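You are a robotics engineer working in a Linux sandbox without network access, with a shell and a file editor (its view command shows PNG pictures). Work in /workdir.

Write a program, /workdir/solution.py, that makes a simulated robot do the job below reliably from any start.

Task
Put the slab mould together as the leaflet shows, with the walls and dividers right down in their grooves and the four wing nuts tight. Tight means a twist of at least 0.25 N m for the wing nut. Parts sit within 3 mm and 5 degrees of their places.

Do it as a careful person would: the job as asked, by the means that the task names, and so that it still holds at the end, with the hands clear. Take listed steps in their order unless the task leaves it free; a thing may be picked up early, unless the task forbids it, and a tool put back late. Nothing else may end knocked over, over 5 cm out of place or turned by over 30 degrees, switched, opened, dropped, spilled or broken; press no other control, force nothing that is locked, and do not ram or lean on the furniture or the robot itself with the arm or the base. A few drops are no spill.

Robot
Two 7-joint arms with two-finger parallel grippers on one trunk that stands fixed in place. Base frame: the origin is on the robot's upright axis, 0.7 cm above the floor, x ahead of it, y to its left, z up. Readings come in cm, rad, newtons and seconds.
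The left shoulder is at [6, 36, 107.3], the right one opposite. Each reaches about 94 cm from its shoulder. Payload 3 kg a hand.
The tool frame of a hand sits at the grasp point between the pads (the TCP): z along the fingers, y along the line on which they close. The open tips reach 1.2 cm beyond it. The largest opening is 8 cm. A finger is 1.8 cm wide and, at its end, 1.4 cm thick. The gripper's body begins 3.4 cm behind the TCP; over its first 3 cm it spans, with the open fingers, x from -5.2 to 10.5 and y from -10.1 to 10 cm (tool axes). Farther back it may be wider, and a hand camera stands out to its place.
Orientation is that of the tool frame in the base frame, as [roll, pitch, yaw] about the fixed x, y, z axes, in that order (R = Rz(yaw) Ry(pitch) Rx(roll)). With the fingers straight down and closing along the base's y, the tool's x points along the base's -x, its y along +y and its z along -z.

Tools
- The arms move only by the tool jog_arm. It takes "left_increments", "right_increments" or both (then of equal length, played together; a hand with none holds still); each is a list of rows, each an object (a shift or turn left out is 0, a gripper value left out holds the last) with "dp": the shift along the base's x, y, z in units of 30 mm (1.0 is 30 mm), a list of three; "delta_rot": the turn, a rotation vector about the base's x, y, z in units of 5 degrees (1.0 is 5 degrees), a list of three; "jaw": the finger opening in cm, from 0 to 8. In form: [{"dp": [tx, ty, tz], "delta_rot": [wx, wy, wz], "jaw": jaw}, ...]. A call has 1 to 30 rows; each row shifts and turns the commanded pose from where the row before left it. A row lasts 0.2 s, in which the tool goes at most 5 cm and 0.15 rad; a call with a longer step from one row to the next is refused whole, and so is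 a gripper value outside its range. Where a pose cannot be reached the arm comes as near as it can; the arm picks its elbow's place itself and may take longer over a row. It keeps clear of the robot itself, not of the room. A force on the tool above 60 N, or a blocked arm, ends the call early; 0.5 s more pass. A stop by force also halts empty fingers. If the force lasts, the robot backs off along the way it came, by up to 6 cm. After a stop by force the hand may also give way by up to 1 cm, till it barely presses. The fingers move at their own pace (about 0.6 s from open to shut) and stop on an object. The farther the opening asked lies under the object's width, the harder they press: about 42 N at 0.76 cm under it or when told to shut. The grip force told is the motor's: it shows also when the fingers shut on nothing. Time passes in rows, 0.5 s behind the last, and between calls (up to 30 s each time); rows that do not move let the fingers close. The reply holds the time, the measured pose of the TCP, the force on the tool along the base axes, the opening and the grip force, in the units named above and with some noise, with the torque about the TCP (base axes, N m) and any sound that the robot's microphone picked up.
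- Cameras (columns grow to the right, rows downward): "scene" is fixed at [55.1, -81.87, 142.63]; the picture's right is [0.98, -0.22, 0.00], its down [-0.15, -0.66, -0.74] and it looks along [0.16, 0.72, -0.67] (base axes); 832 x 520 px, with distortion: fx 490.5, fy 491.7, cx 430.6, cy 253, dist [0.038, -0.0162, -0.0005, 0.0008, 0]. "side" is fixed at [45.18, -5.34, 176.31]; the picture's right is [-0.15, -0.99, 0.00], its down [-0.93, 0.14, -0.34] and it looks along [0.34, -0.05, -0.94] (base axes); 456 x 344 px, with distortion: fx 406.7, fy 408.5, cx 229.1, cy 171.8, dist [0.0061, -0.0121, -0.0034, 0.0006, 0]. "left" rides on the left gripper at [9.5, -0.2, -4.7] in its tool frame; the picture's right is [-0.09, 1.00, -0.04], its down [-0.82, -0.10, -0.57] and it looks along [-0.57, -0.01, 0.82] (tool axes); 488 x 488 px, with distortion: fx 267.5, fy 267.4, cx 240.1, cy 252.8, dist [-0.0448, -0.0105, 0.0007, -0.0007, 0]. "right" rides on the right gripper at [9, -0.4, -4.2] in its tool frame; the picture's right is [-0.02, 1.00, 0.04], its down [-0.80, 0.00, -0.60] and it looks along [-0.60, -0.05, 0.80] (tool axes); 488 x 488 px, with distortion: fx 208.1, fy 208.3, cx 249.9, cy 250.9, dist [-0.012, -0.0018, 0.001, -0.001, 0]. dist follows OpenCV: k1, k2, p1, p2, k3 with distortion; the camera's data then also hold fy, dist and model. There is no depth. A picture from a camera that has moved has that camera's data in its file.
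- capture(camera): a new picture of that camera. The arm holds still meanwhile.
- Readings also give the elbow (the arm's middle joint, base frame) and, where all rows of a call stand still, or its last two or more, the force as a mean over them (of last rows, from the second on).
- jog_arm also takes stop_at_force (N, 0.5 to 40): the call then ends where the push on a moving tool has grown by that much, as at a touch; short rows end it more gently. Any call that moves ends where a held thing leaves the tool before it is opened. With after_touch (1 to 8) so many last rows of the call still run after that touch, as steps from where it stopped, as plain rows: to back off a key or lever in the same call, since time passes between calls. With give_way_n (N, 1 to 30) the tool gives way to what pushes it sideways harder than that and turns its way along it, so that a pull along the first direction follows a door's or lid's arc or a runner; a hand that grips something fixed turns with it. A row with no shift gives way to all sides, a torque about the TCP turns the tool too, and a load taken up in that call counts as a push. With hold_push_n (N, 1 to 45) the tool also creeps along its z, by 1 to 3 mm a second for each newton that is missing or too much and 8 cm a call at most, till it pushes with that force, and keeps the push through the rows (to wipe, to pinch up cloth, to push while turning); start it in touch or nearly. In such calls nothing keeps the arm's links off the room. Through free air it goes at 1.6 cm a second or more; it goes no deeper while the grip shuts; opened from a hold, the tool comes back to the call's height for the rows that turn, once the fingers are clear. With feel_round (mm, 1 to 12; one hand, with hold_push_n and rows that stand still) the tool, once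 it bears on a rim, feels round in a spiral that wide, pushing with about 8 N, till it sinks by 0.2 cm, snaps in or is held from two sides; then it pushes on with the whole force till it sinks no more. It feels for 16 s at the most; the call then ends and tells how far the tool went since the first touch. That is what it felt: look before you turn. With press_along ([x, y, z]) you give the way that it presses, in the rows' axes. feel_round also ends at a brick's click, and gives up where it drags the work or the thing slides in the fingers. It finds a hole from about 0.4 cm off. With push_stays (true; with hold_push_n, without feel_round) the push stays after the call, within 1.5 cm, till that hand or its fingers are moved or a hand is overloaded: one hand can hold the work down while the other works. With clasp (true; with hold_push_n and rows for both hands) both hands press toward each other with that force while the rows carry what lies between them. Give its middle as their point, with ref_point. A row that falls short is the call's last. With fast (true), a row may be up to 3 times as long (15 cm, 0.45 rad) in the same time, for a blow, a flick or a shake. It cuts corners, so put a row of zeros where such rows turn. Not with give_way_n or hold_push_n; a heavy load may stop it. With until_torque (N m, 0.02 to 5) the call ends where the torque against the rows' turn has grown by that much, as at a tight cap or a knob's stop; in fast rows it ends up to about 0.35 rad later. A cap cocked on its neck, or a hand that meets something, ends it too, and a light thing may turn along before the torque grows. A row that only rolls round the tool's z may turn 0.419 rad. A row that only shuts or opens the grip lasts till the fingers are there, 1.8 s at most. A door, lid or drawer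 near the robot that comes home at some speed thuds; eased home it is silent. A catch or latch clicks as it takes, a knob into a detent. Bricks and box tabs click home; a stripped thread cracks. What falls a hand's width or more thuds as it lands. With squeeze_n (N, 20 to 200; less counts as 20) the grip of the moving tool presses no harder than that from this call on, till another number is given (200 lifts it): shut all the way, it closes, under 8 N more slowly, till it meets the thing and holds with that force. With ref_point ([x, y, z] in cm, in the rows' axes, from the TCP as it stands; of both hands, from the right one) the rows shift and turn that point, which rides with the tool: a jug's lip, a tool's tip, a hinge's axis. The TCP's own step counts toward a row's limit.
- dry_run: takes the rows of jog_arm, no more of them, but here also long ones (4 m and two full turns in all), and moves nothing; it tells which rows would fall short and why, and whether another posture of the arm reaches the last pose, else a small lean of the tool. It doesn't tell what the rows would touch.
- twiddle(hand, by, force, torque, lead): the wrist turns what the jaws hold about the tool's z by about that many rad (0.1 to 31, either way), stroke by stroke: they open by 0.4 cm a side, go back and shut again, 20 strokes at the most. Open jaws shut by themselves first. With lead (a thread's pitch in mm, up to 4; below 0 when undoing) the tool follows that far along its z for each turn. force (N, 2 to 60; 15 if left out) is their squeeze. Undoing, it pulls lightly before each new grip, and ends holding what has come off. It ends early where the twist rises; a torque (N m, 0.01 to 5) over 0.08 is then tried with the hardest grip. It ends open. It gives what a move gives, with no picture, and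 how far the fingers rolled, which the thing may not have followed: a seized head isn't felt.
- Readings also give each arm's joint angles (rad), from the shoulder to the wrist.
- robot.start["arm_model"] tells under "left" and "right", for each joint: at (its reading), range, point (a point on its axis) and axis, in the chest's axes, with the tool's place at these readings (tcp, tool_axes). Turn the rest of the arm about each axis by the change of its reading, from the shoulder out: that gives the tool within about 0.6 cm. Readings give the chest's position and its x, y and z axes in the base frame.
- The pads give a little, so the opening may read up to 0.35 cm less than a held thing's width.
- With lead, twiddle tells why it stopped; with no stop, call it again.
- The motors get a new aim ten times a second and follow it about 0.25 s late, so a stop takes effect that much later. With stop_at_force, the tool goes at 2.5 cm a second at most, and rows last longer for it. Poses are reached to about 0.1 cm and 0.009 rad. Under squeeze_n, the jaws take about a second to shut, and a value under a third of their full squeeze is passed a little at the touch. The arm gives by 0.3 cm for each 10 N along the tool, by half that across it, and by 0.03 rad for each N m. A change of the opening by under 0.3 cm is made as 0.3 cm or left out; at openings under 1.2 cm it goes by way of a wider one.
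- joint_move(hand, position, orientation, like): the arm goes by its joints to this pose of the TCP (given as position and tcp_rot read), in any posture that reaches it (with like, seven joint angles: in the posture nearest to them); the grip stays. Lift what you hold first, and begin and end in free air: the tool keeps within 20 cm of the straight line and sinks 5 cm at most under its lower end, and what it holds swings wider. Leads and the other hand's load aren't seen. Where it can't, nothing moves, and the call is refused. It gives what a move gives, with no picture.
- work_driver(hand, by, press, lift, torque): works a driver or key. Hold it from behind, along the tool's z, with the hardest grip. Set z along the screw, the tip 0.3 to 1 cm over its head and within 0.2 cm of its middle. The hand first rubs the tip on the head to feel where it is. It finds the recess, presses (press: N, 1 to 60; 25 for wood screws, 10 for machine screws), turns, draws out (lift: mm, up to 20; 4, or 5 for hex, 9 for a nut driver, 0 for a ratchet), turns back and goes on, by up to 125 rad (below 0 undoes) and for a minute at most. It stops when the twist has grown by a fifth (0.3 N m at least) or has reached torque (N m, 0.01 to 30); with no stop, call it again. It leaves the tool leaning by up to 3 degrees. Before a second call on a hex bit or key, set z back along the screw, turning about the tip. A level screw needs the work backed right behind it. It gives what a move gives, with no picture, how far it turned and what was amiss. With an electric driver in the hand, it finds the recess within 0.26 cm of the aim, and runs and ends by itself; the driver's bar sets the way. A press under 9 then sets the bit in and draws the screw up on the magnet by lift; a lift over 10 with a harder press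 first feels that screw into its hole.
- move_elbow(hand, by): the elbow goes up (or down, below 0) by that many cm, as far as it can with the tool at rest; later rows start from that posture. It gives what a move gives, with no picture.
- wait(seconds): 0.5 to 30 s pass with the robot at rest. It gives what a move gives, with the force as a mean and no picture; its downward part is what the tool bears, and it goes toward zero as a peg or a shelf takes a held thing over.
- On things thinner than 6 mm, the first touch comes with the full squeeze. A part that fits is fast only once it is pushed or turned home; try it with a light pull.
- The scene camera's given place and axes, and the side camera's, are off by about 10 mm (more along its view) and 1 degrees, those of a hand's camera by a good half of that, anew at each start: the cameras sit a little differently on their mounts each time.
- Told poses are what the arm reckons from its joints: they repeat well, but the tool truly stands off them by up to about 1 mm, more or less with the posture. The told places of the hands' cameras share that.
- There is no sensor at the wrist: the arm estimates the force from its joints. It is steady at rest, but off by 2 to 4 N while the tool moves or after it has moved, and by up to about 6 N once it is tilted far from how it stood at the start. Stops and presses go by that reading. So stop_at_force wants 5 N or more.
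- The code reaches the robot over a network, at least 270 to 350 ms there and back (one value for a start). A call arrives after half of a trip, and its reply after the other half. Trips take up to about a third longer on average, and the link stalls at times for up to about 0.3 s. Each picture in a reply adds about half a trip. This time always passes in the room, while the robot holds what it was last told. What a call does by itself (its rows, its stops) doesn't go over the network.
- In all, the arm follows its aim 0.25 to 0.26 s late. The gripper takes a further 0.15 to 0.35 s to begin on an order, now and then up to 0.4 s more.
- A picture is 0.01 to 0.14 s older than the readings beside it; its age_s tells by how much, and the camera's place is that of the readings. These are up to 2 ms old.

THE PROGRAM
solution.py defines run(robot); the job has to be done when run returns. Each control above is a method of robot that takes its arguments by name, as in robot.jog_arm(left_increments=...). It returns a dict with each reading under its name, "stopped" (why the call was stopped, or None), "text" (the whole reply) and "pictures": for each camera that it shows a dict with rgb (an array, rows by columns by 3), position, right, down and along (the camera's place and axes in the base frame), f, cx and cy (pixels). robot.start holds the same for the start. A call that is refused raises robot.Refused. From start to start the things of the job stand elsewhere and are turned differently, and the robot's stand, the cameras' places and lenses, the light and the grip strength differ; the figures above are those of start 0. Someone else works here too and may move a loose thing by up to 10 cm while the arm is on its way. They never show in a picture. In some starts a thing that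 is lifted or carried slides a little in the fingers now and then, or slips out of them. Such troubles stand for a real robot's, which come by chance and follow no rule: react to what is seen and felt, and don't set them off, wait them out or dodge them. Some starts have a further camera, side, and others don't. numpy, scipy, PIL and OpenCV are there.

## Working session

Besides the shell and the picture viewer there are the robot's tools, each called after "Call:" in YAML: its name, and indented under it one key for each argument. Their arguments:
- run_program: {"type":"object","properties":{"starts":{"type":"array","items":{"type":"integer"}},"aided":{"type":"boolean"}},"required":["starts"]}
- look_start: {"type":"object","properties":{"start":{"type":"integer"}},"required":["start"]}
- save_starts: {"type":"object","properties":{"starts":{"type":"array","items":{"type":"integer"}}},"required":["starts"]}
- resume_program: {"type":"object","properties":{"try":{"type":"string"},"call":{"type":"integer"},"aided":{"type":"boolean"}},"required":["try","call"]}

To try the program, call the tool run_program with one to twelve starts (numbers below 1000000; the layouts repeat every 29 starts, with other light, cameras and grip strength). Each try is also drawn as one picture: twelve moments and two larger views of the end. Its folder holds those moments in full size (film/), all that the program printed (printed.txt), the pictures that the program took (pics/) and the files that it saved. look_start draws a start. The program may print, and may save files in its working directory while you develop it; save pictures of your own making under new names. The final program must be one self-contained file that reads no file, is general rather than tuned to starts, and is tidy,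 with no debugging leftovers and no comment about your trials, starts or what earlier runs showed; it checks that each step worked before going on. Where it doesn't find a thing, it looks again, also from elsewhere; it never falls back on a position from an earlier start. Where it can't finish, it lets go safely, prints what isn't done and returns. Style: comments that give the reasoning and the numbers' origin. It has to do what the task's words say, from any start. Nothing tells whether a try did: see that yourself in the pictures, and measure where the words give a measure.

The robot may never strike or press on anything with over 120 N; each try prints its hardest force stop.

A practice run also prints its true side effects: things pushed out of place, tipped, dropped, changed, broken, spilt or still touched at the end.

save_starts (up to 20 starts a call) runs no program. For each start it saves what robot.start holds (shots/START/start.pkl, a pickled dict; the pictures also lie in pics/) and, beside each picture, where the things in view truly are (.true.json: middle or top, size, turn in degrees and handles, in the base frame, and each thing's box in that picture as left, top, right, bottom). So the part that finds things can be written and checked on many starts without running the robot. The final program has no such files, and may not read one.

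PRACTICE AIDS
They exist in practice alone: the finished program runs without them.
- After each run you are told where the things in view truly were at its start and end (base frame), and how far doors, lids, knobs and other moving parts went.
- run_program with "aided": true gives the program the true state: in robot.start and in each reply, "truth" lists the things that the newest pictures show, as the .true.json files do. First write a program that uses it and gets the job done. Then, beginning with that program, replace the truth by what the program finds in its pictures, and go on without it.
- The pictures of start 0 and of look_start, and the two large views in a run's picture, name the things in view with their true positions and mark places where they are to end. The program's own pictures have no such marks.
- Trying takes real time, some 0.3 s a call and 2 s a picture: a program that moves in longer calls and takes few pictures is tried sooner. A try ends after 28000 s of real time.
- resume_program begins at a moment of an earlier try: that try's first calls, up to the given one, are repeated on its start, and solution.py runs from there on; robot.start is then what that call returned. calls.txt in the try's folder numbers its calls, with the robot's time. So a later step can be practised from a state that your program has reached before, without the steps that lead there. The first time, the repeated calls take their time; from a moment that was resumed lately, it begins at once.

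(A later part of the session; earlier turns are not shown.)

```bash
cd /workdir && cat src/c_arm.py
```

```text
# --------------------------------------------------------------------------
# Arms
# --------------------------------------------------------------------------

STRIDE = 2.4        # cm a row: slow enough that an unforeseen knock stays under 120 N
LINK_RADIUS = 7.0
ELBOW_RADIUS = 11.0   # the joint's housing stands this far out from its told place


class Arm:
    """One arm: what it can reach, and moves between absolute poses.

    jog_arm takes steps from the last commanded pose, so that pose (`aim`) is
    tracked here and tied to the measured one again whenever a call ends early.
    """

    def __init__(self, robot, name, readings):
        self.robot, self.name, self.readings = robot, name, readings
        self.side = 1 if name == "left" else -1
        self.model = model = {key: np.array(value, float) for key, value in robot.start["arm_model"][name].items()}
        self.chest, joints = np.array(robot.start["chest position"], float), model["point"]
        self.shoulder = self.chest + joints[0]
        self.upper = np.linalg.norm(joints[3] - joints[0])
        self.fore = np.linalg.norm(joints[4] - joints[3])
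        self.offset = 8.8    # wrist centre to the roll axis (arm_model)
        self.length = 20.7   # from there along the roll axis to the TCP
        self.roll_range = np.sort(self.side * np.degrees(model["range"][6]))
        self.aim = self.pose
        self.camera = View(robot.start["pictures"][name], self, [])
        self.camera.told = inverse(self.pose) @ self.camera.told
        self.mount = np.zeros(6)       # true camera pose relative to the told one
        self.white = np.full(3, 0.6)   # how the camera shows white
        self.load = None               # the held body, posed in the tool frame
        self.other = None

    def read(self, what):
        return np.array(self.readings[f"{self.name}_{what}"], float)

    @property
    def pose(self):
        return pose(self.read("position"), Rotation.from_euler("xyz", self.read("tcp_rot")).as_matrix())

    @property
    def opening(self):
        return float(self.read("gripper_width"))

    def chain(self, joints):
        """The tool's pose, and each joint's place and axis, at these joint angles (rad)."""
        frame, places, axes = pose(self.chest), [], []
        for point, axis, angle in zip(self.model["point"], unit(self.model["axis"]), joints - self.model["at"]):
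            places.append(apply(frame, point))
            axes.append(frame[:3, :3] @ axis)
            spin = turn(np.degrees(angle) * axis)
            frame = frame @ pose(point - spin @ point, spin)
        return frame @ pose(self.model["tcp"], self.model["tool_axes"].T), np.array(places), np.array(axes)

    def track(self, joints, tool, twist=None):
        """The joint angles for a nearby pose, found as jog_arm does: by the least joint
        motion. `twist` fixes the third joint, the one that swings the elbow sideways."""
        joints, free = joints.copy(), np.ones(7)
        if twist is not None:
            joints[2], free[2] = twist, 0
        for _ in range(2 if twist is None else 4):
            here, places, axes = self.chain(joints)
            rates = np.c_[np.cross(axes, here[:3, 3] - places) / 100, axes].T * free   # m and rad
            error = np.r_[(tool - here)[:3, 3] / 100, np.radians(rotvec_of(tool[:3, :3] @ here[:3, :3].T))]
            joints += rates.T @ np.linalg.solve(rates @ rates.T + 1e-4 * np.eye(6), error)
        return joints

    def twisted(self, way):
        """Postures with the tool where it is and the elbow ever farther to one side.
        In steps of 0.3 rad the tool strays by under 0.7 while the joints go over."""
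        postures = [self.read("joint angles")]
        tool = self.chain(postures[0])[0]
        while way * postures[-1][2] < 0.5:
            postures.append(self.track(postures[-1], tool, postures[-1][2] + 0.3 * way))
            if abs(postures[-1] - postures[-2]).max() > 0.6 or np.any(np.prod(self.model["range"].T - postures[-1], axis=0) > -0.3):
                return postures[1:-1]
        return postures[1:]

    def untwisted(self):
        """The posture that has the tool where it is and the elbow on top, as at the start."""
        joints = self.model["at"]
        for tool in self.route(self.chain(joints)[0], self.pose):
            joints = self.track(joints, tool, 0)
        return joints

    def adopt(self, postures):
        place = {"position": self.read("position").tolist(), "orientation": self.read("tcp_rot").tolist()}
        for joints in postures:
            _q=self.read('joint angles') #D
            self.readings.update(self.robot.joint_move(hand=self.name, like=joints.tolist(), **place))
            if abs(self.read('joint angles')-joints).max()>.25 or self.readings['stopped']: log('  ADOPT',_q,joints,self.read('joint angles'),self.readings['stopped']) #D
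            self.aim = self.pose

    def posture(self, tool):
        """Spare reach, wrist bend, roll, wrist centre and forearm for a pose, elbow up."""
        axis = tool[:3, 2]
        flange = tool[:3, 3] - self.length * axis
        forearm = unit(flange - self.shoulder)
        for _ in range(4):
            outward = unit(forearm - (forearm @ axis) * axis)
            wrist = flange - self.offset * outward
            span = np.linalg.norm(wrist - self.shoulder)
            along = (wrist - self.shoulder) / span
            cosine = min(1.0, (span ** 2 + self.fore ** 2 - self.upper ** 2) / (2 * span * self.fore))
            forearm = cosine * along - np.sqrt(1 - cosine ** 2) * unit(Z - along[2] * along)
        bend = np.degrees(np.arctan2(forearm @ outward, forearm @ axis))
        roll = np.degrees(np.arctan2(np.cross(outward, tool[:3, 0]) @ axis, -outward @ tool[:3, 0]))
        return self.upper + self.fore - span, bend, wrapped(roll, self.roll_range.mean()), wrist, forearm

    def reaches(self, tool, spare, least_bend=15):
        """Clear of the stretched or folded elbow, the roll stops, and of a wrist that is
        straight or, beyond that, bent upward."""
        left_over, bend, roll, _, forearm = self.posture(tool)
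        upward = unit(np.cross(forearm, tool[:3, 2])) @ unit(np.cross(forearm, Z))
        return (spare < left_over < 42 and least_bend < bend < 150 and upward < 0.2
                and self.roll_range[0] + 8 < roll < self.roll_range[1] - 8)

    def bodies(self, tool, opening=None):
        """The hand and what it holds, at this pose."""
        held = [self.load.at(tool @ self.load.pose)] if self.load else []
        return gripper(tool, self.opening if opening is None else opening) + held

    def balls(self, tool):
        """Centres of balls of LINK_RADIUS that cover the wrist and the forearm."""
        wrist, forearm = self.posture(tool)[3:]
        return np.vstack([apply(tool, np.outer((-17, -24), Z)), wrist - np.outer(range(0, 40, 8), forearm)])

    def room(self, tool, other_tool):
        """Distance to the other arm, counted up to 6."""
        mine, its = self.balls(tool), self.other.balls(other_tool)
        least = np.linalg.norm(mine[:, None] - its, axis=2).min() - 2 * LINK_RADIUS
        if np.linalg.norm(tool[:3, 3] - other_tool[:3, 3]) < 36:
            hand, other_hand = self.bodies(tool), self.other.bodies(other_tool)
            least = min(least, *(b.gap(other_hand, 6.0) for b in hand),
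                        *(b.outside(its).min() - LINK_RADIUS for b in hand),
                        *(b.outside(mine).min() - LINK_RADIUS for b in other_hand))
        return min(least, 6.0)

    def route(self, start, goal):
        """Poses along a straight line, rolling the way that avoids the roll stop."""
        ends = []
        for tool in (start, goal):
            tilt = swing(-Z, tool[:3, 2])
            yaw = heading(-(turn(-tilt) @ tool[:3, 0]))
            roll, wrist = self.posture(tool)[2:4]
            ends.append(np.r_[tool[:3, 3], tilt, wrapped(yaw, roll + heading(wrist - self.shoulder))])
        change = ends[1] - ends[0]
        count = int(max(np.linalg.norm(change[:3]) / STRIDE, (np.linalg.norm(change[3:6]) + abs(change[6])) / 8.0)) + 1
        states = [ends[0] + change * k / count for k in range(1, count + 1)]
        return [pose(s[:3], turn(s[3:6]) @ hand_pose(s[:3], s[6])[:3, :3]) for s in states]

    def line(self, goal, step):
        """Poses from the aim straight to a nearby goal, `step` cm a row."""
        distance, angle = apart(self.aim, goal)
        count = int(max(distance / step, angle / 6.0)) + 1
        return [between(self.aim, goal, k / count) for k in range(1, count + 1)]

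    def rows(self, path):
        # The robot rounds each step to 0.01 cm; rounding the poses instead keeps that from adding up.
        return [{"dp": ((b[:3, 3].round(2) - a[:3, 3].round(2)) / 3.0).tolist(),
                 "delta_rot": (rotvec_of(b[:3, :3] @ a[:3, :3].T) / 5.0).tolist()}
                for a, b in zip([self.aim] + path, path)]

    def send(self, rows, **options):
        reply = self.robot.jog_arm(**{self.name + "_increments": rows}, **options)
        self.readings.update(reply)
        return reply["stopped"]

    def stopped_on(self, path):
        """After a stop the command lies on the path, as far along as the tool got."""
        here = self.pose
        steps = [between(a, b, share) for a, b in zip([self.aim] + path, path) for share in np.linspace(0, 1, 11)]
        nearest = min(steps, key=lambda p: np.dot(apart(p, here), (1.0, 0.2)))
        distance, angle = apart(nearest, here)
        self.aim = nearest if distance < 0.25 and angle < 2.0 else here

    def follow(self, path, jaw=None, **options):
        """Play a list of poses; returns why the move stopped early, or None."""
        for first in range(0, len(path), 30):
            piece = path[first:first + 30]
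            rows = self.rows(piece)
            if jaw is not None:
                rows[0]["jaw"] = float(jaw)
            stopped = self.send(rows, **options)
            if stopped:
                self.stopped_on(piece)
                return stopped
            self.aim = piece[-1]
        return None

    def slide(self, goal, step=1.5, **options):
        return self.follow(self.line(goal, step), **options)

    def settle(self, goal, within=0.07):
        """Go to a nearby pose in free air as exactly as the arm can."""
        for _ in range(2):
            self.aim = self.pose
            if np.any(np.greater(apart(self.aim, goal), (within, 5 * within))) and self.slide(goal, 0.7):
                raise Trouble(f"the {self.name} hand was stopped")
        self.aim = self.pose

    def lower(self, depth, step=0.4, force=6.0, up=Z):
        """Go straight down till something is touched; returns how much of the way is left."""
        goal = shifted(self.aim, -depth * up)
        self.slide(goal, step, stop_at_force=force)
        return self.pose[2, 3] - goal[2, 3]

    def wiggle(self, start, frame, width, drop, **options):
        """Sink from a pose while sweeping across a frame's y axis, more slowly along its x
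        axis and a little about the upright. The fits have about 0.1 of play, which is no
        more than the arm's own error; this way an edge finds its groove and stays in it."""
        phases = np.linspace(0, 2 * np.pi, 29)
        path = [pose(start[:3, 3] + frame[:3, :3] @ (0.8 * width * np.sin(t), width * np.sin(3.5 * t), -drop * t / phases[-1]),
                     turn(2.5 * width * np.sin(2 * t) * Z) @ start[:3, :3]) for t in phases]
        return self.follow([start] + path, **options)

    def spin(self, angle, step=23.0, **options):
        """Turn about the upright; clockwise, which tightens, for an angle above 0.
        A row that only rolls may turn 24 degrees."""
        count = int(abs(angle) / step) + 1
        return self.follow([pose(self.aim[:3, 3], turn(-angle * k / count * Z) @ self.aim[:3, :3])
                            for k in range(1, count + 1)], **options)

    def lift(self, height):
        return self.slide(shifted(self.aim, height * Z), 1.0)

    def grip(self, opening, **options):
        self.send([{"jaw": float(opening)}], **options)

    def look(self):
        hands = gripper(self.pose, self.opening)[:2] + gripper(self.other.pose, self.other.opening)
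        if self.load and self.load.kind == "wing nut":
            hands.append(self.bodies(self.pose)[-1])
        return View(self.robot.capture(camera=self.name)["pictures"][self.name], self, hands)

    def imagine(self, tool, other_tool):
        """The view, without its picture, that the camera would have at this pose."""
        view = copy.copy(self.camera)
        view.told, view.hands = tool @ self.camera.told, gripper(tool, 8)[:2] + gripper(other_tool, 2)
        return view

    def watching(self, target, yaw, dip, distance):
        """The pose that looks at a target along `yaw`, `dip` below level. The part of
        the picture that the fingers leave free lies about 24 degrees off the tool's axis."""
        tool = hand_pose((0, 0, 0), yaw, 90 - dip - 24)
        return shifted(tool, target - distance * (turn(yaw * Z) @ turn(dip * Y))[:, 0] - apply(tool, self.camera.told[:3, 3]))
```

```bash
cd /workdir && cat src/d_scene.py; ./lg.sh 037_start280 220 | grep -n "" | sed -n '1,400p' | grep -v "CHECKPOINT 466\|no free way" | tail -70 | head -45
```

```text
# --------------------------------------------------------------------------
# What stands where, and moving among it
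# --------------------------------------------------------------------------

# The leaflet's steps in order. Each part's place in the mould as (x, y, z, yaw),
# with the walls' grooves facing inward, and how far it slides down into it.
WALL_TOP = 5.6 - GROOVE_DEPTH
BAR_TOP = WALL_TOP + 1.3
STEPS = (("long wall", [(0, -8.25, WALL_TOP - 2.8, 0), (0, 8.25, WALL_TOP - 2.8, 180)], GROOVE_DEPTH),
         ("short wall", [(11.25, 0, WALL_TOP - 2.8, 90), (-11.25, 0, WALL_TOP - 2.8, -90)], 5.6),
         ("white divider", [(0, y, 2.45, 0) for y in (-2.617, 2.617)], WALL_TOP),
         ("blue divider", [(x, 0, 2.45, 90) for x in (-3.617, 3.617)], WALL_TOP),
         ("clamp bar", [(x, 0, WALL_TOP + 0.65, 90) for x in (-11.25, 11.25)], STUD_TOP - WALL_TOP),
         ("wing nut", [(x, y, BAR_TOP + 1.05, 0) for x, y in STUDS], STUD_TOP - BAR_TOP))
KIT = {kind: len(places) for kind, places, _ in STEPS}


class Scene:
    """Both arms and everything known about the table."""

    def __init__(self, robot):
        self.robot, readings = robot, dict(robot.start)
        self.arms = left, right = Arm(robot, "left", readings), Arm(robot, "right", readings)
        left.other, right.other = right, left
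        self.bench = self.mould = None
        # Until it has been seen, the room's wall is taken to be an elbow's width from the shoulder.
        self.room = Body("room", Shape([box(400, (ELBOW_RADIUS + 2, 60), 400)], spacing=500), pose(left.shoulder))
        self.fixtures, self.boards, self.loose = [], [], []
        self.placed = []   # parts that are in, posed in the mould's frame
        self.shapes, self.surveyed = {}, False

    def things(self, but=()):
        return [b for b in self.fixtures + self.boards + [self.mould] + self.loose if b is not None and b not in but]

    def clearance(self, arm, tool, opening=None, but=(), enough=2.0):
        things = self.things(but)
        return min([body.gap(things, enough) for body in arm.bodies(tool, opening)]
                   + [thing.outside(arm.balls(tool)).min() - LINK_RADIUS for thing in things])

    def way(self, arm, start, goal, opening=None, mind_other=False):
        """A free path: up as far as needed, across, bowing aside if need be, and down
        again; or None. With `mind_other` it also keeps off the other arm."""
        (low, high), other = sorted((start[2, 3], goal[2, 3])), arm.other.pose
        room = min(3.0, arm.room(start, other) - 0.5)
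        if mind_other and arm.room(goal, other) < room:
            return None
        away = unit(((start + goal)[:3, 3] / 2 - other[:3, 3]) * (1, 1, 0))
        heights = (-np.inf, *(high + np.arange(0, 17, 2)), *np.arange(high - 4, low, -4))
        # A far-leaning hand may have to be set upright on the way, lest the wrist go straight.
        leaning = max(start[2, 2], goal[2, 2]) > -0.9
        for upright, bow, height in itertools.product((0, 1) if leaning else (0,), (0, 6, -6, 14), heights):
            corners = up, over = [shifted(p, max(0, height - p[2, 3]) * Z) for p in (start, goal)]
            if upright:
                corners = [up, *(pose(p[:3, 3], turn(swing(p[:3, 2], -Z)) @ p[:3, :3]) for p in corners), over]
            if bow:
                straight = arm.route(*corners[upright:upright + 2])
                corners.insert(upright + 1, shifted(straight[len(straight) // 2], bow * away))
            across = [up] + [p for leg in zip(corners, corners[1:]) for p in arm.route(*leg)]
            checked = [up] + across[:0:-1] + [between(a, b, 0.5) for a, b in zip(across, across[1:])]
            # The corners come twice, so that the lagging arm does not cut them.
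            path = arm.route(start, up) + across + [over] + arm.route(over, goal)
            if (all(arm.reaches(p, 0.4) for p in across)
                    and all(self.clearance(arm, p, opening, enough=1.5) >= 1.5 for p in checked)
                    and not (mind_other and any(arm.room(p, other) < room for p in path))):
                return path
        return None

    def mind_elbow(self, arm, path):
        """Left to itself the elbow wanders sideways from move to move, toward the room's
        wall or the other arm. Where need be, swing it to suit the path that lies ahead."""
        def risk(joints):
            worst = 0.0
            for tool in path[1::2] + path[-1:]:
                joints = arm.track(joints, tool)
                to_wall = self.room.outside(arm.chain(joints)[1][3:4])[0]
                worst = max(worst, abs(joints[2]) + 0.3 * max(0, ELBOW_RADIUS + 4 - to_wall))
            return worst

        angles = arm.read("joint angles")
        now = risk(angles)
        if now > 0.75:
            options = [(risk(postures[k]) + 0.1 * k, postures[:k + 1])
                       for postures in map(arm.twisted, (-1, 1)) for k in range(len(postures))]
            if abs(angles[2]) > 1.2:   # from there no small steps lead back; one swing does, given room
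                swung = [arm.chain(joints)[0] for joints in np.linspace(angles, arm.untwisted(), 15)]
                if all(self.clearance(arm, tool) >= 2 and arm.room(tool, arm.other.pose) > 3 for tool in swung):
                    options.append((risk(arm.untwisted()) + 0.5, [arm.untwisted()]))
            least, postures = min(options, key=lambda o: o[0], default=(now, []))
            log('  elbow',arm.name,now,least,len(postures)) #D
            if least < now - 0.15:
                with contextlib.suppress(self.robot.Refused):
                    arm.adopt(postures)

    def travel(self, arm, goal, opening=None):
        arm.aim, widest = arm.pose, max(arm.opening, opening or 0)
        if np.all(np.less(apart(arm.aim, goal), (0.3, 1.5))) and (opening is None or abs(opening - arm.opening) < 0.1):
            return
        path = self.way(arm, arm.aim, goal, widest, True)
        if path is None and not arm.other.load:
            self.make_room(arm, goal)
            path = self.way(arm, arm.aim, goal, widest, True)
        if path is None:
            raise Trouble(f"no free way for the {arm.name} hand")
        # Elbow and fingers move only once the hand has risen out into the free.
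        free = next(k for k, tool in enumerate([arm.aim] + path) if self.clearance(arm, tool, widest, enough=1.5) >= 1.5)
        stopped = arm.follow(path[:free])
        if not stopped:
            self.mind_elbow(arm, path[free:])
            stopped = arm.follow(path[free:], jaw=opening)
        if stopped or apart(arm.pose, goal)[0] > 1.0:
            raise Trouble(f"the {arm.name} hand did not arrive: {stopped}")
        arm.aim = arm.pose

    def rest(self, arm):
        """A pose out of the other arm's way: near the trunk, as far out as the room allows."""
        for out in (50, 45, 40, 34, 30):
            tool = hand_pose((45 if out > 35 else 47, arm.side * out, arm.shoulder[2] - 8))
            if self.room.outside(apply(tool, box(20, 22, (-25, 0)))).min() > 3:
                break
        return tool

    def make_room(self, arm, goal):
        """Take the other arm to its rest or, where that is too near the goal, back and up from there."""
        other = arm.other
        for shift in ((0, 0, 0), (-6, 0, 5), (-11, 0, 11)):
            tool = shifted(self.rest(other), shift)
            if arm.room(goal, tool) > 4 and self.way(other, other.pose, tool, None, True):
                self.travel(other, tool)
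                return

    def park(self, arm):
        if apart(arm.pose, self.rest(arm))[0] > 2:
            self.travel(arm, self.rest(arm))

    def look_at(self, arm, sights):
        """Pictures for (target, yaw, dip, distance) sights, each from as near that
        pose as the arm safely gets; one that it can't get near is left out."""
        views = []
        for sight in sights:
            wanted = arm.watching(*sight)
            home = unit((self.rest(arm)[:3, 3] * (1.3, 0.6, 1) - wanted[:3, 3]) * (1, 1, 0.5))
            for tool in (shifted(wanted, back * home) for back in range(16)):
                if arm.reaches(tool, 1.5, 22) and self.clearance(arm, tool, 8) >= 2 and self.way(arm, arm.pose, tool, 8):
                    self.travel(arm, tool, 8)
                    views.append(arm.look())
                    break
        return views

    def find_base(self):
        """Find the base and, on its floor, the kit's size and both cameras' true mounts."""
        left, right = self.arms
        hands = left.shoulder[2] - 8
        views = {left: [], right: []}
        self.park(right)
        for asides in ((18, 2), (28, 10, -6)):
            views[left] += self.look_at(left, [((75, y, hands - 26), 0, 62, 36) for y in asides])
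            rough = find_floor(views[left], np.arange(hands - 38, hands - 12, 2.0))
            if rough is not None:
                break
        else:
            raise Trouble("the base was not found")
        # Until the parts are known, keep above the studs, the highest thing of the kit.
        self.fixtures = [Body("ceiling", Shape([box(200, 200, (-9, STUD_TOP))], spacing=500), rough)]
        floors = []
        for arm in self.arms:
            # The mount shows only against changes of the hand's yaw, lean and distance.
            sights = [(rough[:3, 3], arm.side * yaw, dip, distance) for yaw, dip, distance in
                      ((40, 55, 25), (0, 33, 27), (-30, 60, 20), (-40, 88, 25), (-90, 40, 25), (-140, 65, 27))]
            views[arm] += self.look_at(arm, sights)
            floors.append(calibrate(views[arm], floors[0].pose if floors else rough))
            self.park(arm)
        scale = np.mean([floor.shape.scale for floor in floors])
        self.shapes = {kind: Shape(SOLIDS[kind], scale, 0.25 if kind == "wing nut" else 0.5) for kind in SIZES}
        self.mould = Body("base", self.shapes["base"], between(floors[0].pose, floors[1].pose, 0.5))
        return views[left] + views[right]

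    def sweep(self, arm, asides):
        """Pictures of one half of the table, from its front and from over its middle."""
        front, across = self.bench.axes[:, 0], self.bench.axes[:, 1] * arm.side
        spots = [self.bench.middle + aside * across for aside in asides]
        views = self.look_at(arm, [(spot - 12 * front, 0, 72, 31) for spot in spots]
                             + [(spot + 2 * front, 180, 85, 26) for spot in spots[::-1]])
        self.park(arm)
        return views

    def survey(self):
        views = self.find_base()
        self.bench = Bench(views, self.mould)
        self.fixtures, self.room = self.fixtures + self.bench.fixtures, self.bench.room
        swept = [view for arm in self.arms for view in self.sweep(arm, (17, 28, 39))]
        self.bench = Bench(views + swept, self.mould)
        self.fixtures, self.room = self.bench.fixtures, self.bench.room
        self.boards = self.bench.boards(swept, self.mould)
        self.update(swept)
        if self.missing():
            self.search_table()
        self.surveyed = True

    def slots(self, kind):
        """The places for this kind of part that are still empty, in the mould's frame."""
        places = next(places for name, places, _ in STEPS if name == kind)
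        slots = [pose(np.multiply(place[:3], self.shapes[kind].scale), turn(place[3] * Z)) for place in places]
        return [slot for slot in slots if all(apart(slot, b.pose)[0] > 0.1 for b in self.placed)]

    def travel_in(self, kind):
        return next(depth for name, _, depth in STEPS if name == kind) * self.shapes[kind].scale

    def missing(self):
        known = [b.kind for b in self.loose + self.placed + [arm.load for arm in self.arms if arm.load]]
        return [kind for kind, count in KIT.items() for _ in range(count - known.count(kind))]

    def find(self, kind, views):
        """A part of this kind that is not known yet, or None."""
        thing, others = Body(kind, self.shapes[kind], None), self.things()
        search = thing, views, others, self.bench, Grid((72, 0), (32, 72), 0.25), self.bench.height + np.array([0, BOARD])
        if kind == "wing nut":
            return find_nut(*search)
        best = find_standing(*search)
        if self.surveyed or not best.body:   # it may have been dropped, even part way into its place
            begun = [self.mould.pose @ slot @ pose(rise * Z) for slot in self.slots(kind)
                     for rise in np.arange(0, self.travel_in(kind), 1.4)]
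            for place in fallen_poses(thing, views, others, self.bench) + begun:
                body, share = fit_slab(thing.at(place), views, others, askew=True)
                if share - 0.1 > max(best.share, CREDIBLE):   # with more freedom it fits more easily
                    best = Fit(body, share - 0.1)
        log('  fit',kind,best.share) #D
        return best.body and right_way_round(best.body, views, others)

    def update(self, views):
        """Forget the parts that these pictures show gone, and search for all that are missing."""
        log('update',[(b.kind[:7],round(float(colour_share(b, views, self.things(), unseen=9)),2)) for b in self.loose]) #D
        self.loose = [b for b in self.loose if colour_share(b, views, self.things(), unseen=1.0) > 0.4]
        for kind in self.missing():
            found = views and self.find(kind, views)
            log('  found',kind,found and (found.centre.round(2),round(heading(found.pose[:3,0])),found.pose[2,:3])) #D
            if found:
                self.loose.append(found)

    def refit(self, slab, views):
        """Bring a known slab's pose up to date; returns whether the pictures show it there."""
        plain, tilted = (fit_slab(slab, views, self.things(but=[slab]), askew) for askew in (False, True))
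        # A tilt that was not known before has to prove itself.
        best = tilted if tilted.share > plain.share + 0.1 * (slab.pose[2, 2] > 0.9999) else plain
        log('slab fit',(inverse(slab.pose)@best.body.pose)[:3,3],plain.share,tilted.share,best.body.pose[2,:3],slab.kind) #D
        if best.share > CREDIBLE:
            slab.pose = best.body.pose
        return best.share > CREDIBLE

    def track_boards(self, boards, views):
        return [board.track(views, [self.mould] + self.loose) if isinstance(board, Board) else 0 for board in boards]

    def search_table(self):
        """Look the whole table over again."""
        views = [view for arm in self.arms for view in self.sweep(arm, (5, 17, 29, 41))]
        self.locate_mould(views)
        if min(self.track_boards(self.boards, views), default=0) < 0.4:
            self.boards = self.bench.boards(views, self.mould)
        for part in self.loose:
            if part.kind != "wing nut":   # what fell may have knocked it
                self.refit(part, views)
        self.update(views)

    def footroom(self, base):
        """How far within the table's edge each foot stands, with the base at this pose."""
        return self.bench.inside(apply(base, FEET * self.shapes["base"].scale))

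    def locate_mould(self, views, others=()):
        """The mould stands loose on the table, so it is measured anew whenever it matters."""
        others, fits, last = self.loose + list(others), [], self.mould.pose
        # Where a foot has gone over the table's edge, the base dips by a degree or two.
        tilt = 0.3 * (self.footroom(last).min() < 1)
        if not tilt:
            last = shifted(last, (self.bench.height - self.mould.shape.low[2] - last[2, 3]) * Z)
        doubt = (0.3, 0.3, 0.05, tilt, tilt, 1)
        # Its parallel edges can be taken for one another, so a larger shift has to prove itself.
        for shift, handicap, wide in ((0.08, 0.0, False), (0.5, 0.05, False), (0.5, 0.1, True)):
            if not wide or max(share for share, _ in fits) < 0.55:
                mould = self.mould.at(find_mould(self.mould.at(last), views, others) if wide else last)
                hunt(mould, views, others, (shift, shift, shift * tilt, 8 * shift * tilt, 8 * shift * tilt, 4 * shift))
                refine({mould: doubt}, views, others, reaches=(4, 3, 2))
                fits.append((edge_share(mould, views, others) - handicap, mould))
        mould = max(fits, key=lambda f: f[0])[1]
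        refine({mould: doubt}, views, others, trim=ARM_ERROR, reaches=(3, 2))
        log('mould',(inverse(self.mould.pose)@mould.pose)[:3,3],[round(float(f[0]),2) for f in fits],edge_share(mould, views, others),*(['tilt',np.degrees(mould.pose[:2,2]),mould.centre[2]+mould.shape.low[2]-self.bench.height] if tilt else [])) #D
        if edge_share(mould, views, others) < 0.4:
            raise Trouble("the mould is not where it was")
        self.mould.pose = mould.pose

    def inspect(self, arm, part):
        """Look at a loose part from near by, and forget it if it is not there."""
        yaw = wrapped(2 * heading(part.pose[:3, 0])) / 2
        if part.kind == "wing nut":
            sights = [(part.centre, arm.side * way, dip, 18) for way, dip in ((30, 60), (-30, 85), (-100, 60))]
        else:
            distance = 12 + 0.45 * part.shape.size[0]
            sights = [(part.centre, yaw + arm.side * way, dip, distance) for way, dip in ((0, 62), (-90, 92), (-90, 66))]
        views = self.look_at(arm, sights)
        if len(views) > 1 and part.corners[:, 2].max() < self.bench.height + 4:   # the fingers will go down to the boards
            self.track_boards([board for board in self.boards if part.gap([board], 4) < 4], views)
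        if len(views) > 1 and part.kind != "wing nut" and not self.refit(part, views):
            self.loose.remove(part)
        self.update(views)
        if len(views) > 1 and part.kind == "wing nut" and part in self.loose:
            found, merit = fit_nut(part, part.centre, views, self.things(but=[part]))
            log('nut fit',merit,merit>0 and (found.centre-part.centre,found.pose[2,:3])) #D
            part.pose = found.pose if merit > 0.5 else part.pose

    def add_to_mould(self, kind, slot):
        self.placed.append(Body(kind, self.shapes[kind], slot))
        self.reshape_mould()
        return self.placed[-1]

    def take_from_mould(self, part):
        self.placed.remove(part)
        self.reshape_mould()

    def reshape_mould(self):
        solids = [apply(b.pose, corners) for b in self.placed for corners in b.shape.solids]
        self.mould.shape = Shape(self.shapes["base"].solids + solids)
152: 893.2 in hand [-0.02 0.08 0.12] [0. 0.11 -0.03] shares [0.84, 0.78] arms [0.07 0.15 0.08] views [139, 140]
153: 893.2 hover error [-0.02 -0.01 0.05] [-0.21 -0.04 -0.18]
154: 902.8 in hand [-0.02 0.01 0. ] [0. -0.4 -0.01] shares [0.82, 0.77] arms [0.01 0.14 0.12] views [141, 142]
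155: 902.8 entered [0.7 0.64] off [-0.03 -0.05] [0.38 -0.16 -0.02] [-2.1 0. -0.9]
156: 907.3 pressed 0.68 [-0.7 0.9 -2.7]
157: 914.1 eased 0.05 [-5.5 -0.2 7.4]
158: 916.7 pressed 0.05 [-1.5 1.8 -0.6]
159: 919.5 in hand [0.03 -0.09 -0.05] [0. -0.09 0.03] shares [0.76, 0.7] arms [0.07 0.13 0.07] views [143, 144]
160: 919.5 SEATED clamp bar [-0.01 -0.08 0. ] [0. -0.09 0.24]
161: 919.5 CHECKPOINT 385 ('clamp bar',) cpu 126
162: 940.4 WALL [-0.02 -0.06 -0.1 ] 0.95 3
163: 940.4 WALL [0.04 -0.01 -0.07] 0.95 3
164: 957.8 board [0.03 0. ] 0.00 [0.77, 0.72, 0.67] [73.53 -38.69]
165: 957.8 pick right clamp bar [74.1 -49.1 76.3] y3 tilt0 off [0. 0. 0.78] open 3.50 cost 1.71
166: 968.0 left 0.04 grip 2.01 span 2.10 dz 0.04 [-0.6 -0.4 -0.8]
167: 968.0 vantage [74.8 20.4 96.5] y-120 tilt44 0.04
168: 968.0 elbow left 1.05 1.23 1
169: 982.8 in hand [-0.16 0.05 0.1 ] [0. -0.49 0.01] shares [0.76, 0.69] arms [0.02 -0.03 0.07] views [152, 153]
170: 982.8 hover error [-0.09 -0.03 0.56] [0.02 -0.49 -0.23]
171: 985.6 in hand [0.07 0.04 -0. ] [0. -0.27 -0.01] shares [0.7, 0.6] arms [0.01 -0.04 0.04] views [154, 155]
172: 985.6 hover error [-0.01 0. -0.01] [-0.21 -0.24 -0.21]
173: 995.3 in hand [-0.01 0.03 -0.07] [0. 0.27 -0. ] shares [0.71, 0.65] arms [0.02 -0.02 0.03] views [156, 157]
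174: 995.3 entered [0.61 0.8 ] off [0.02 -0. ] [0.21 0.49 0.05] [-1. 1.5 -2.3]
175:1000.6 pressed -0.07 [1. 0.2 -0.8]
176:1003.2 in hand [0. -0. -0.] [0. 0.08 -0.02] shares [0.78, 0.72] arms [0.02 -0.03 0.03] views [158, 159]
177:1003.2 SEATED clamp bar [-0.01 -0. -0.01] [0. 0.08 0.01]
178:1003.2 CHECKPOINT 420 ('wing nut',) cpu 136
179:1012.3 elbow left 1.19 0.63 1
180:1029.8 board [0.17 0.02] 0.20 [0.44, 0.39, 0.34] [70.37 21.5 ]
181:1029.8 nut fit 0.69 (array([0.02, -0.07, -0.06]), array([0., 0., 1.]))
182:1029.8 pick left wing nut [63.3 18.5 76.3] y-17 tilt0 off [0. 0. 0.4] open 2.83 cost 1.71
183:1041.1 left -0.04 grip 1.29 span 1.43 dz 0.02 [0.3 -0.8 0. ]
184:1053.0 stud [-0.07 -0.01 -0.09] 0.88
185:1059.5 on stud -0.48 [-0.9 -1.1 1.4]
186:1062.5 turned -0.52 [-4.9 3.8 5.7] [0.08 -0.01 0.06] 1.29
187:1064.5 pulled -0.01 [-1.8 0.8 -2.2] 1.29
188:1073.2 STOP left stopped in row 3 (left hand): the torque grew by the amount asked; the commanded pose is now the measured one [-1. -2.7 0.3] 
189:1073.2 stroke 40 of 180 [-0.04 0.04 -0.06] 1.29 1.29 [-1. -2.7 0.3] [0.07 -0.08 0.24]
190:1076.5 CHECKPOINT 451 ('wing nut',) cpu 140
191:1091.2 board [-0.02 -0.01] 0.20 [0.47, 0.42, 0.37] [70.36 21.52]
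192:1091.2 nut fit 0.70 (array([0.01, -0.07, 0.07]), array([0., 0., 1.]))
193:1091.2 pick right wing nut [58.8 18.7 76.3] y131 tilt0 off [0. 0. 0.4] open 2.83 cost 1.71
194:1091.2 elbow left 1.59 0.38 1
195:1115.8 left 0.04 grip 1.29 span 1.43 dz -0.04 [-1.6 0.7 -2. ]
213:1115.8 Traceback (most recent call last):
```

```bash
cd /workdir && cat dev/cp.py; cat dev/main.py; cat dev/wrap.py; cat resume.sh
```

```text
"""J=at_checkpoint(run,call): the program's state offline"""
exec(open('/workdir/dev/off.py').read())
import zlib,pickle as _pickle
w=open('/workdir/dev/wrap.py').read(); exec(w[w.index('def enc'):w.index('def checkpoint')]); exec(w[w.index('def restore'):])
checkpoint=lambda *a:0
def at_checkpoint(run,call=None):
    N=pickle.load(open('/workdir/runs/'+run+'/shots.pkl','rb'))[1]
    r=FRobot(int(run.split('start')[1])); r.start={}; r.Refused=KeyError
    return restore(r,N['cp'][call if call is not None else max(N['cp'])])
def draw(J,extra=(),k=7,c=None):
    im=np.full((560,760,3),255,'uint8'); c=J.mould.centre[:2] if c is None else c
    px=lambda P:np.int32((c-np.asarray(P)[...,:2])[...,::-1]*k+(380,280))
    for b in J.things()+list(extra):
        for so in b.shape.solids: cv2.polylines(im,[cv2.convexHull(px(apply(b.pose,so)))],1,(255,0,0) if b in extra else (0,0,0))
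    return im
MAX_TROUBLES=8
def run(robot):
    robot=Counting(robot)
    try:
        J=restore(robot,BLOB) if 'BLOB' in globals() else Job(robot)
        if 'BLOB' in globals(): CALLS[0]=CALL0
        if 'experiment' in globals(): experiment(J)
        else:
            try: J.assemble(); log('DONE')
            except (Trouble,KeyError): log(_tb.format_exc())
            J.stand_back()
    except Exception: log(_tb.format_exc())
    dump(J)


# ---- development wrapper (not part of the final program)
import pickle as _pickle, time as _time, traceback as _tb
np.set_printoptions(suppress=True,precision=2,linewidth=220)
SH=[]; LOG=[]; NOTES={}; _RD=[None]
def log(*a):
    LOG.append('%6.1f '%(_RD[0]['t'] if _RD[0] else 0)+' '.join('%.2f'%x if isinstance(x,(float,np.floating)) else str(x) for x in a))
def pp(T): return '%s y%.0f tilt%.0f'%(T[:3,3].round(1),heading(-T[:3,0]),angle_between(T[:3,2],-Z))
_vinit=View.__init__
def _vi(s,pic,arm,hands):
    _vinit(s,pic,arm,hands)
    if not hands: return
    p={k:v for k,v in pic.items() if k!='rgb'}
    p.update(cam=arm.name,tcp=arm.pose[:3,3],R=arm.pose[:3,:3],jaw=arm.opening,other=(arm.other.pose,arm.other.opening),t=arm.readings['t'],png=cv2.imencode('.png',pic['rgb'])[1])
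    s.index=len(SH); SH.append(p)
View.__init__=_vi
_send=Arm.send
def _sd(s,rows,**o):
    _RD[0]=s.readings
    q0=s.read('joint angles'); st=_send(s,rows,**o)
    NOTES.setdefault('calls',[]).append((CALLS[0],s.readings['t'],s.name,len(rows),o,st,s.pose,s.read('joint angles'),s.read('elbow'),s.opening,s.read('ft_force'),s.read('wrist_torque'),s.readings['text']))
    if st and 'blocked' in st: log('  joints',q0,s.read('joint angles'),s.read('elbow'),pp(s.pose))
    snd=[l for l in s.readings.get('text','').split('\n') if 'sound' in l.lower() or 'heard' in l.lower() or 'short' in l.lower()]
    if st or snd: log('  STOP',s.name,str(st)[:130],s.read('ft_force'),str(snd)[:200] if snd else '')
    return st
Arm.send=_sd
def dump(J):
    NOTES['arms']={a.name:(a.mount,a.white) for a in J.arms}
    _pickle.dump((SH,NOTES),open('shots.pkl','wb')); open('log.txt','w').write('\n'.join(LOG)+'\n')
def snap(J): return dict(mould=J.mould.pose.copy(),scale=J.mould.shape.scale,loose=[(b.kind,b.pose.copy()) for b in J.loose],n=len(SH))

CALLS=[0]
class Counting:
    def __init__(s,r): s._r=r; s.start=r.start; s.Refused=r.Refused
    def __getattr__(s,n):
        f=getattr(s._r,n)
        def g(*a,**k):
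            CALLS[0]+=1
            return f(*a,**k)
        return g
def enc(o):
    if isinstance(o,(Shape,Body,Bench,Grid)): return ('@',type(o).__name__,enc(o.__dict__))
    if isinstance(o,dict): return {k:enc(v) for k,v in o.items()}
    if isinstance(o,list): return [enc(v) for v in o]
    return o
def dec(o):
    if isinstance(o,tuple) and len(o)==3 and isinstance(o[0],str) and o[0]=='@':
        c={'Shape':Shape,'Body':Body,'Bench':Bench,'Grid':Grid,'Board':Board}[o[1]]; x=c.__new__(c); x.__dict__=dec(o[2]); return x
    if isinstance(o,dict): return {k:dec(v) for k,v in o.items()}
    if isinstance(o,list): return [dec(v) for v in o]
    return o
def checkpoint(J,tag):
    import zlib
    st=enc({k:v for k,v in J.__dict__.items() if k not in ('robot','arms','duties','troubles','slots','setbacks')})
    st['_arms']=[enc({k:v for k,v in a.__dict__.items() if k in ('mount','white','load','load_width','load_origin')}) for a in J.arms]
    st['_readings']={k:v for k,v in J.arms[0].readings.items() if k not in ('pictures','text')}
    st['_cams']=[{k:v for k,v in a.camera.__dict__.items() if k in ('told','focal','middle','distortion')} for a in J.arms]
    NOTES.setdefault('cp',{})[CALLS[0]]=zlib.compress(_pickle.dumps(st)); log('CHECKPOINT',CALLS[0],tag,'cpu %.0f'%_time.process_time())
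def restore(robot,blob):
    import zlib
    st=dec(_pickle.loads(zlib.decompress(blob)))
    start=dict(st.pop('_readings')); start.update({k:v for k,v in robot.start.items() if k.startswith(('left_','right_')) or k=='t'})
    start['pictures']={n:dict(rgb=np.zeros((488,488,3),'uint8'),right=X,down=Y,along=Z,position=X,f=1,cx=1,cy=1) for n in ('left','right')}
    robot.start=start; J=Job(robot)
    for a,d,c in zip(J.arms,st.pop('_arms'),st.pop('_cams')): a.__dict__.update(d); a.camera.__dict__.update(c)
    J.__dict__.update(st); J.room=J.bench.room
    for k in ('unchecked','run_down'): setattr(J,k,[min(J.placed,key=lambda b:apart(b.pose,n.pose)[0]) for n in getattr(J,k)])
    return J
#!/bin/bash
# resume.sh RUN CALL [experiment.py]
cd /workdir; ./build.sh; python3 - <<E
import pickle
N=pickle.load(open('runs/$1/shots.pkl','rb'))[1]
open('solution.py','a').write('\nCALL0=$2\nBLOB='+repr(N['cp'][$2])+'\n')
E
[ -n "$3" ] && cat $3 >> solution.py; python3 -c "import solution"; ls -la solution.py
```

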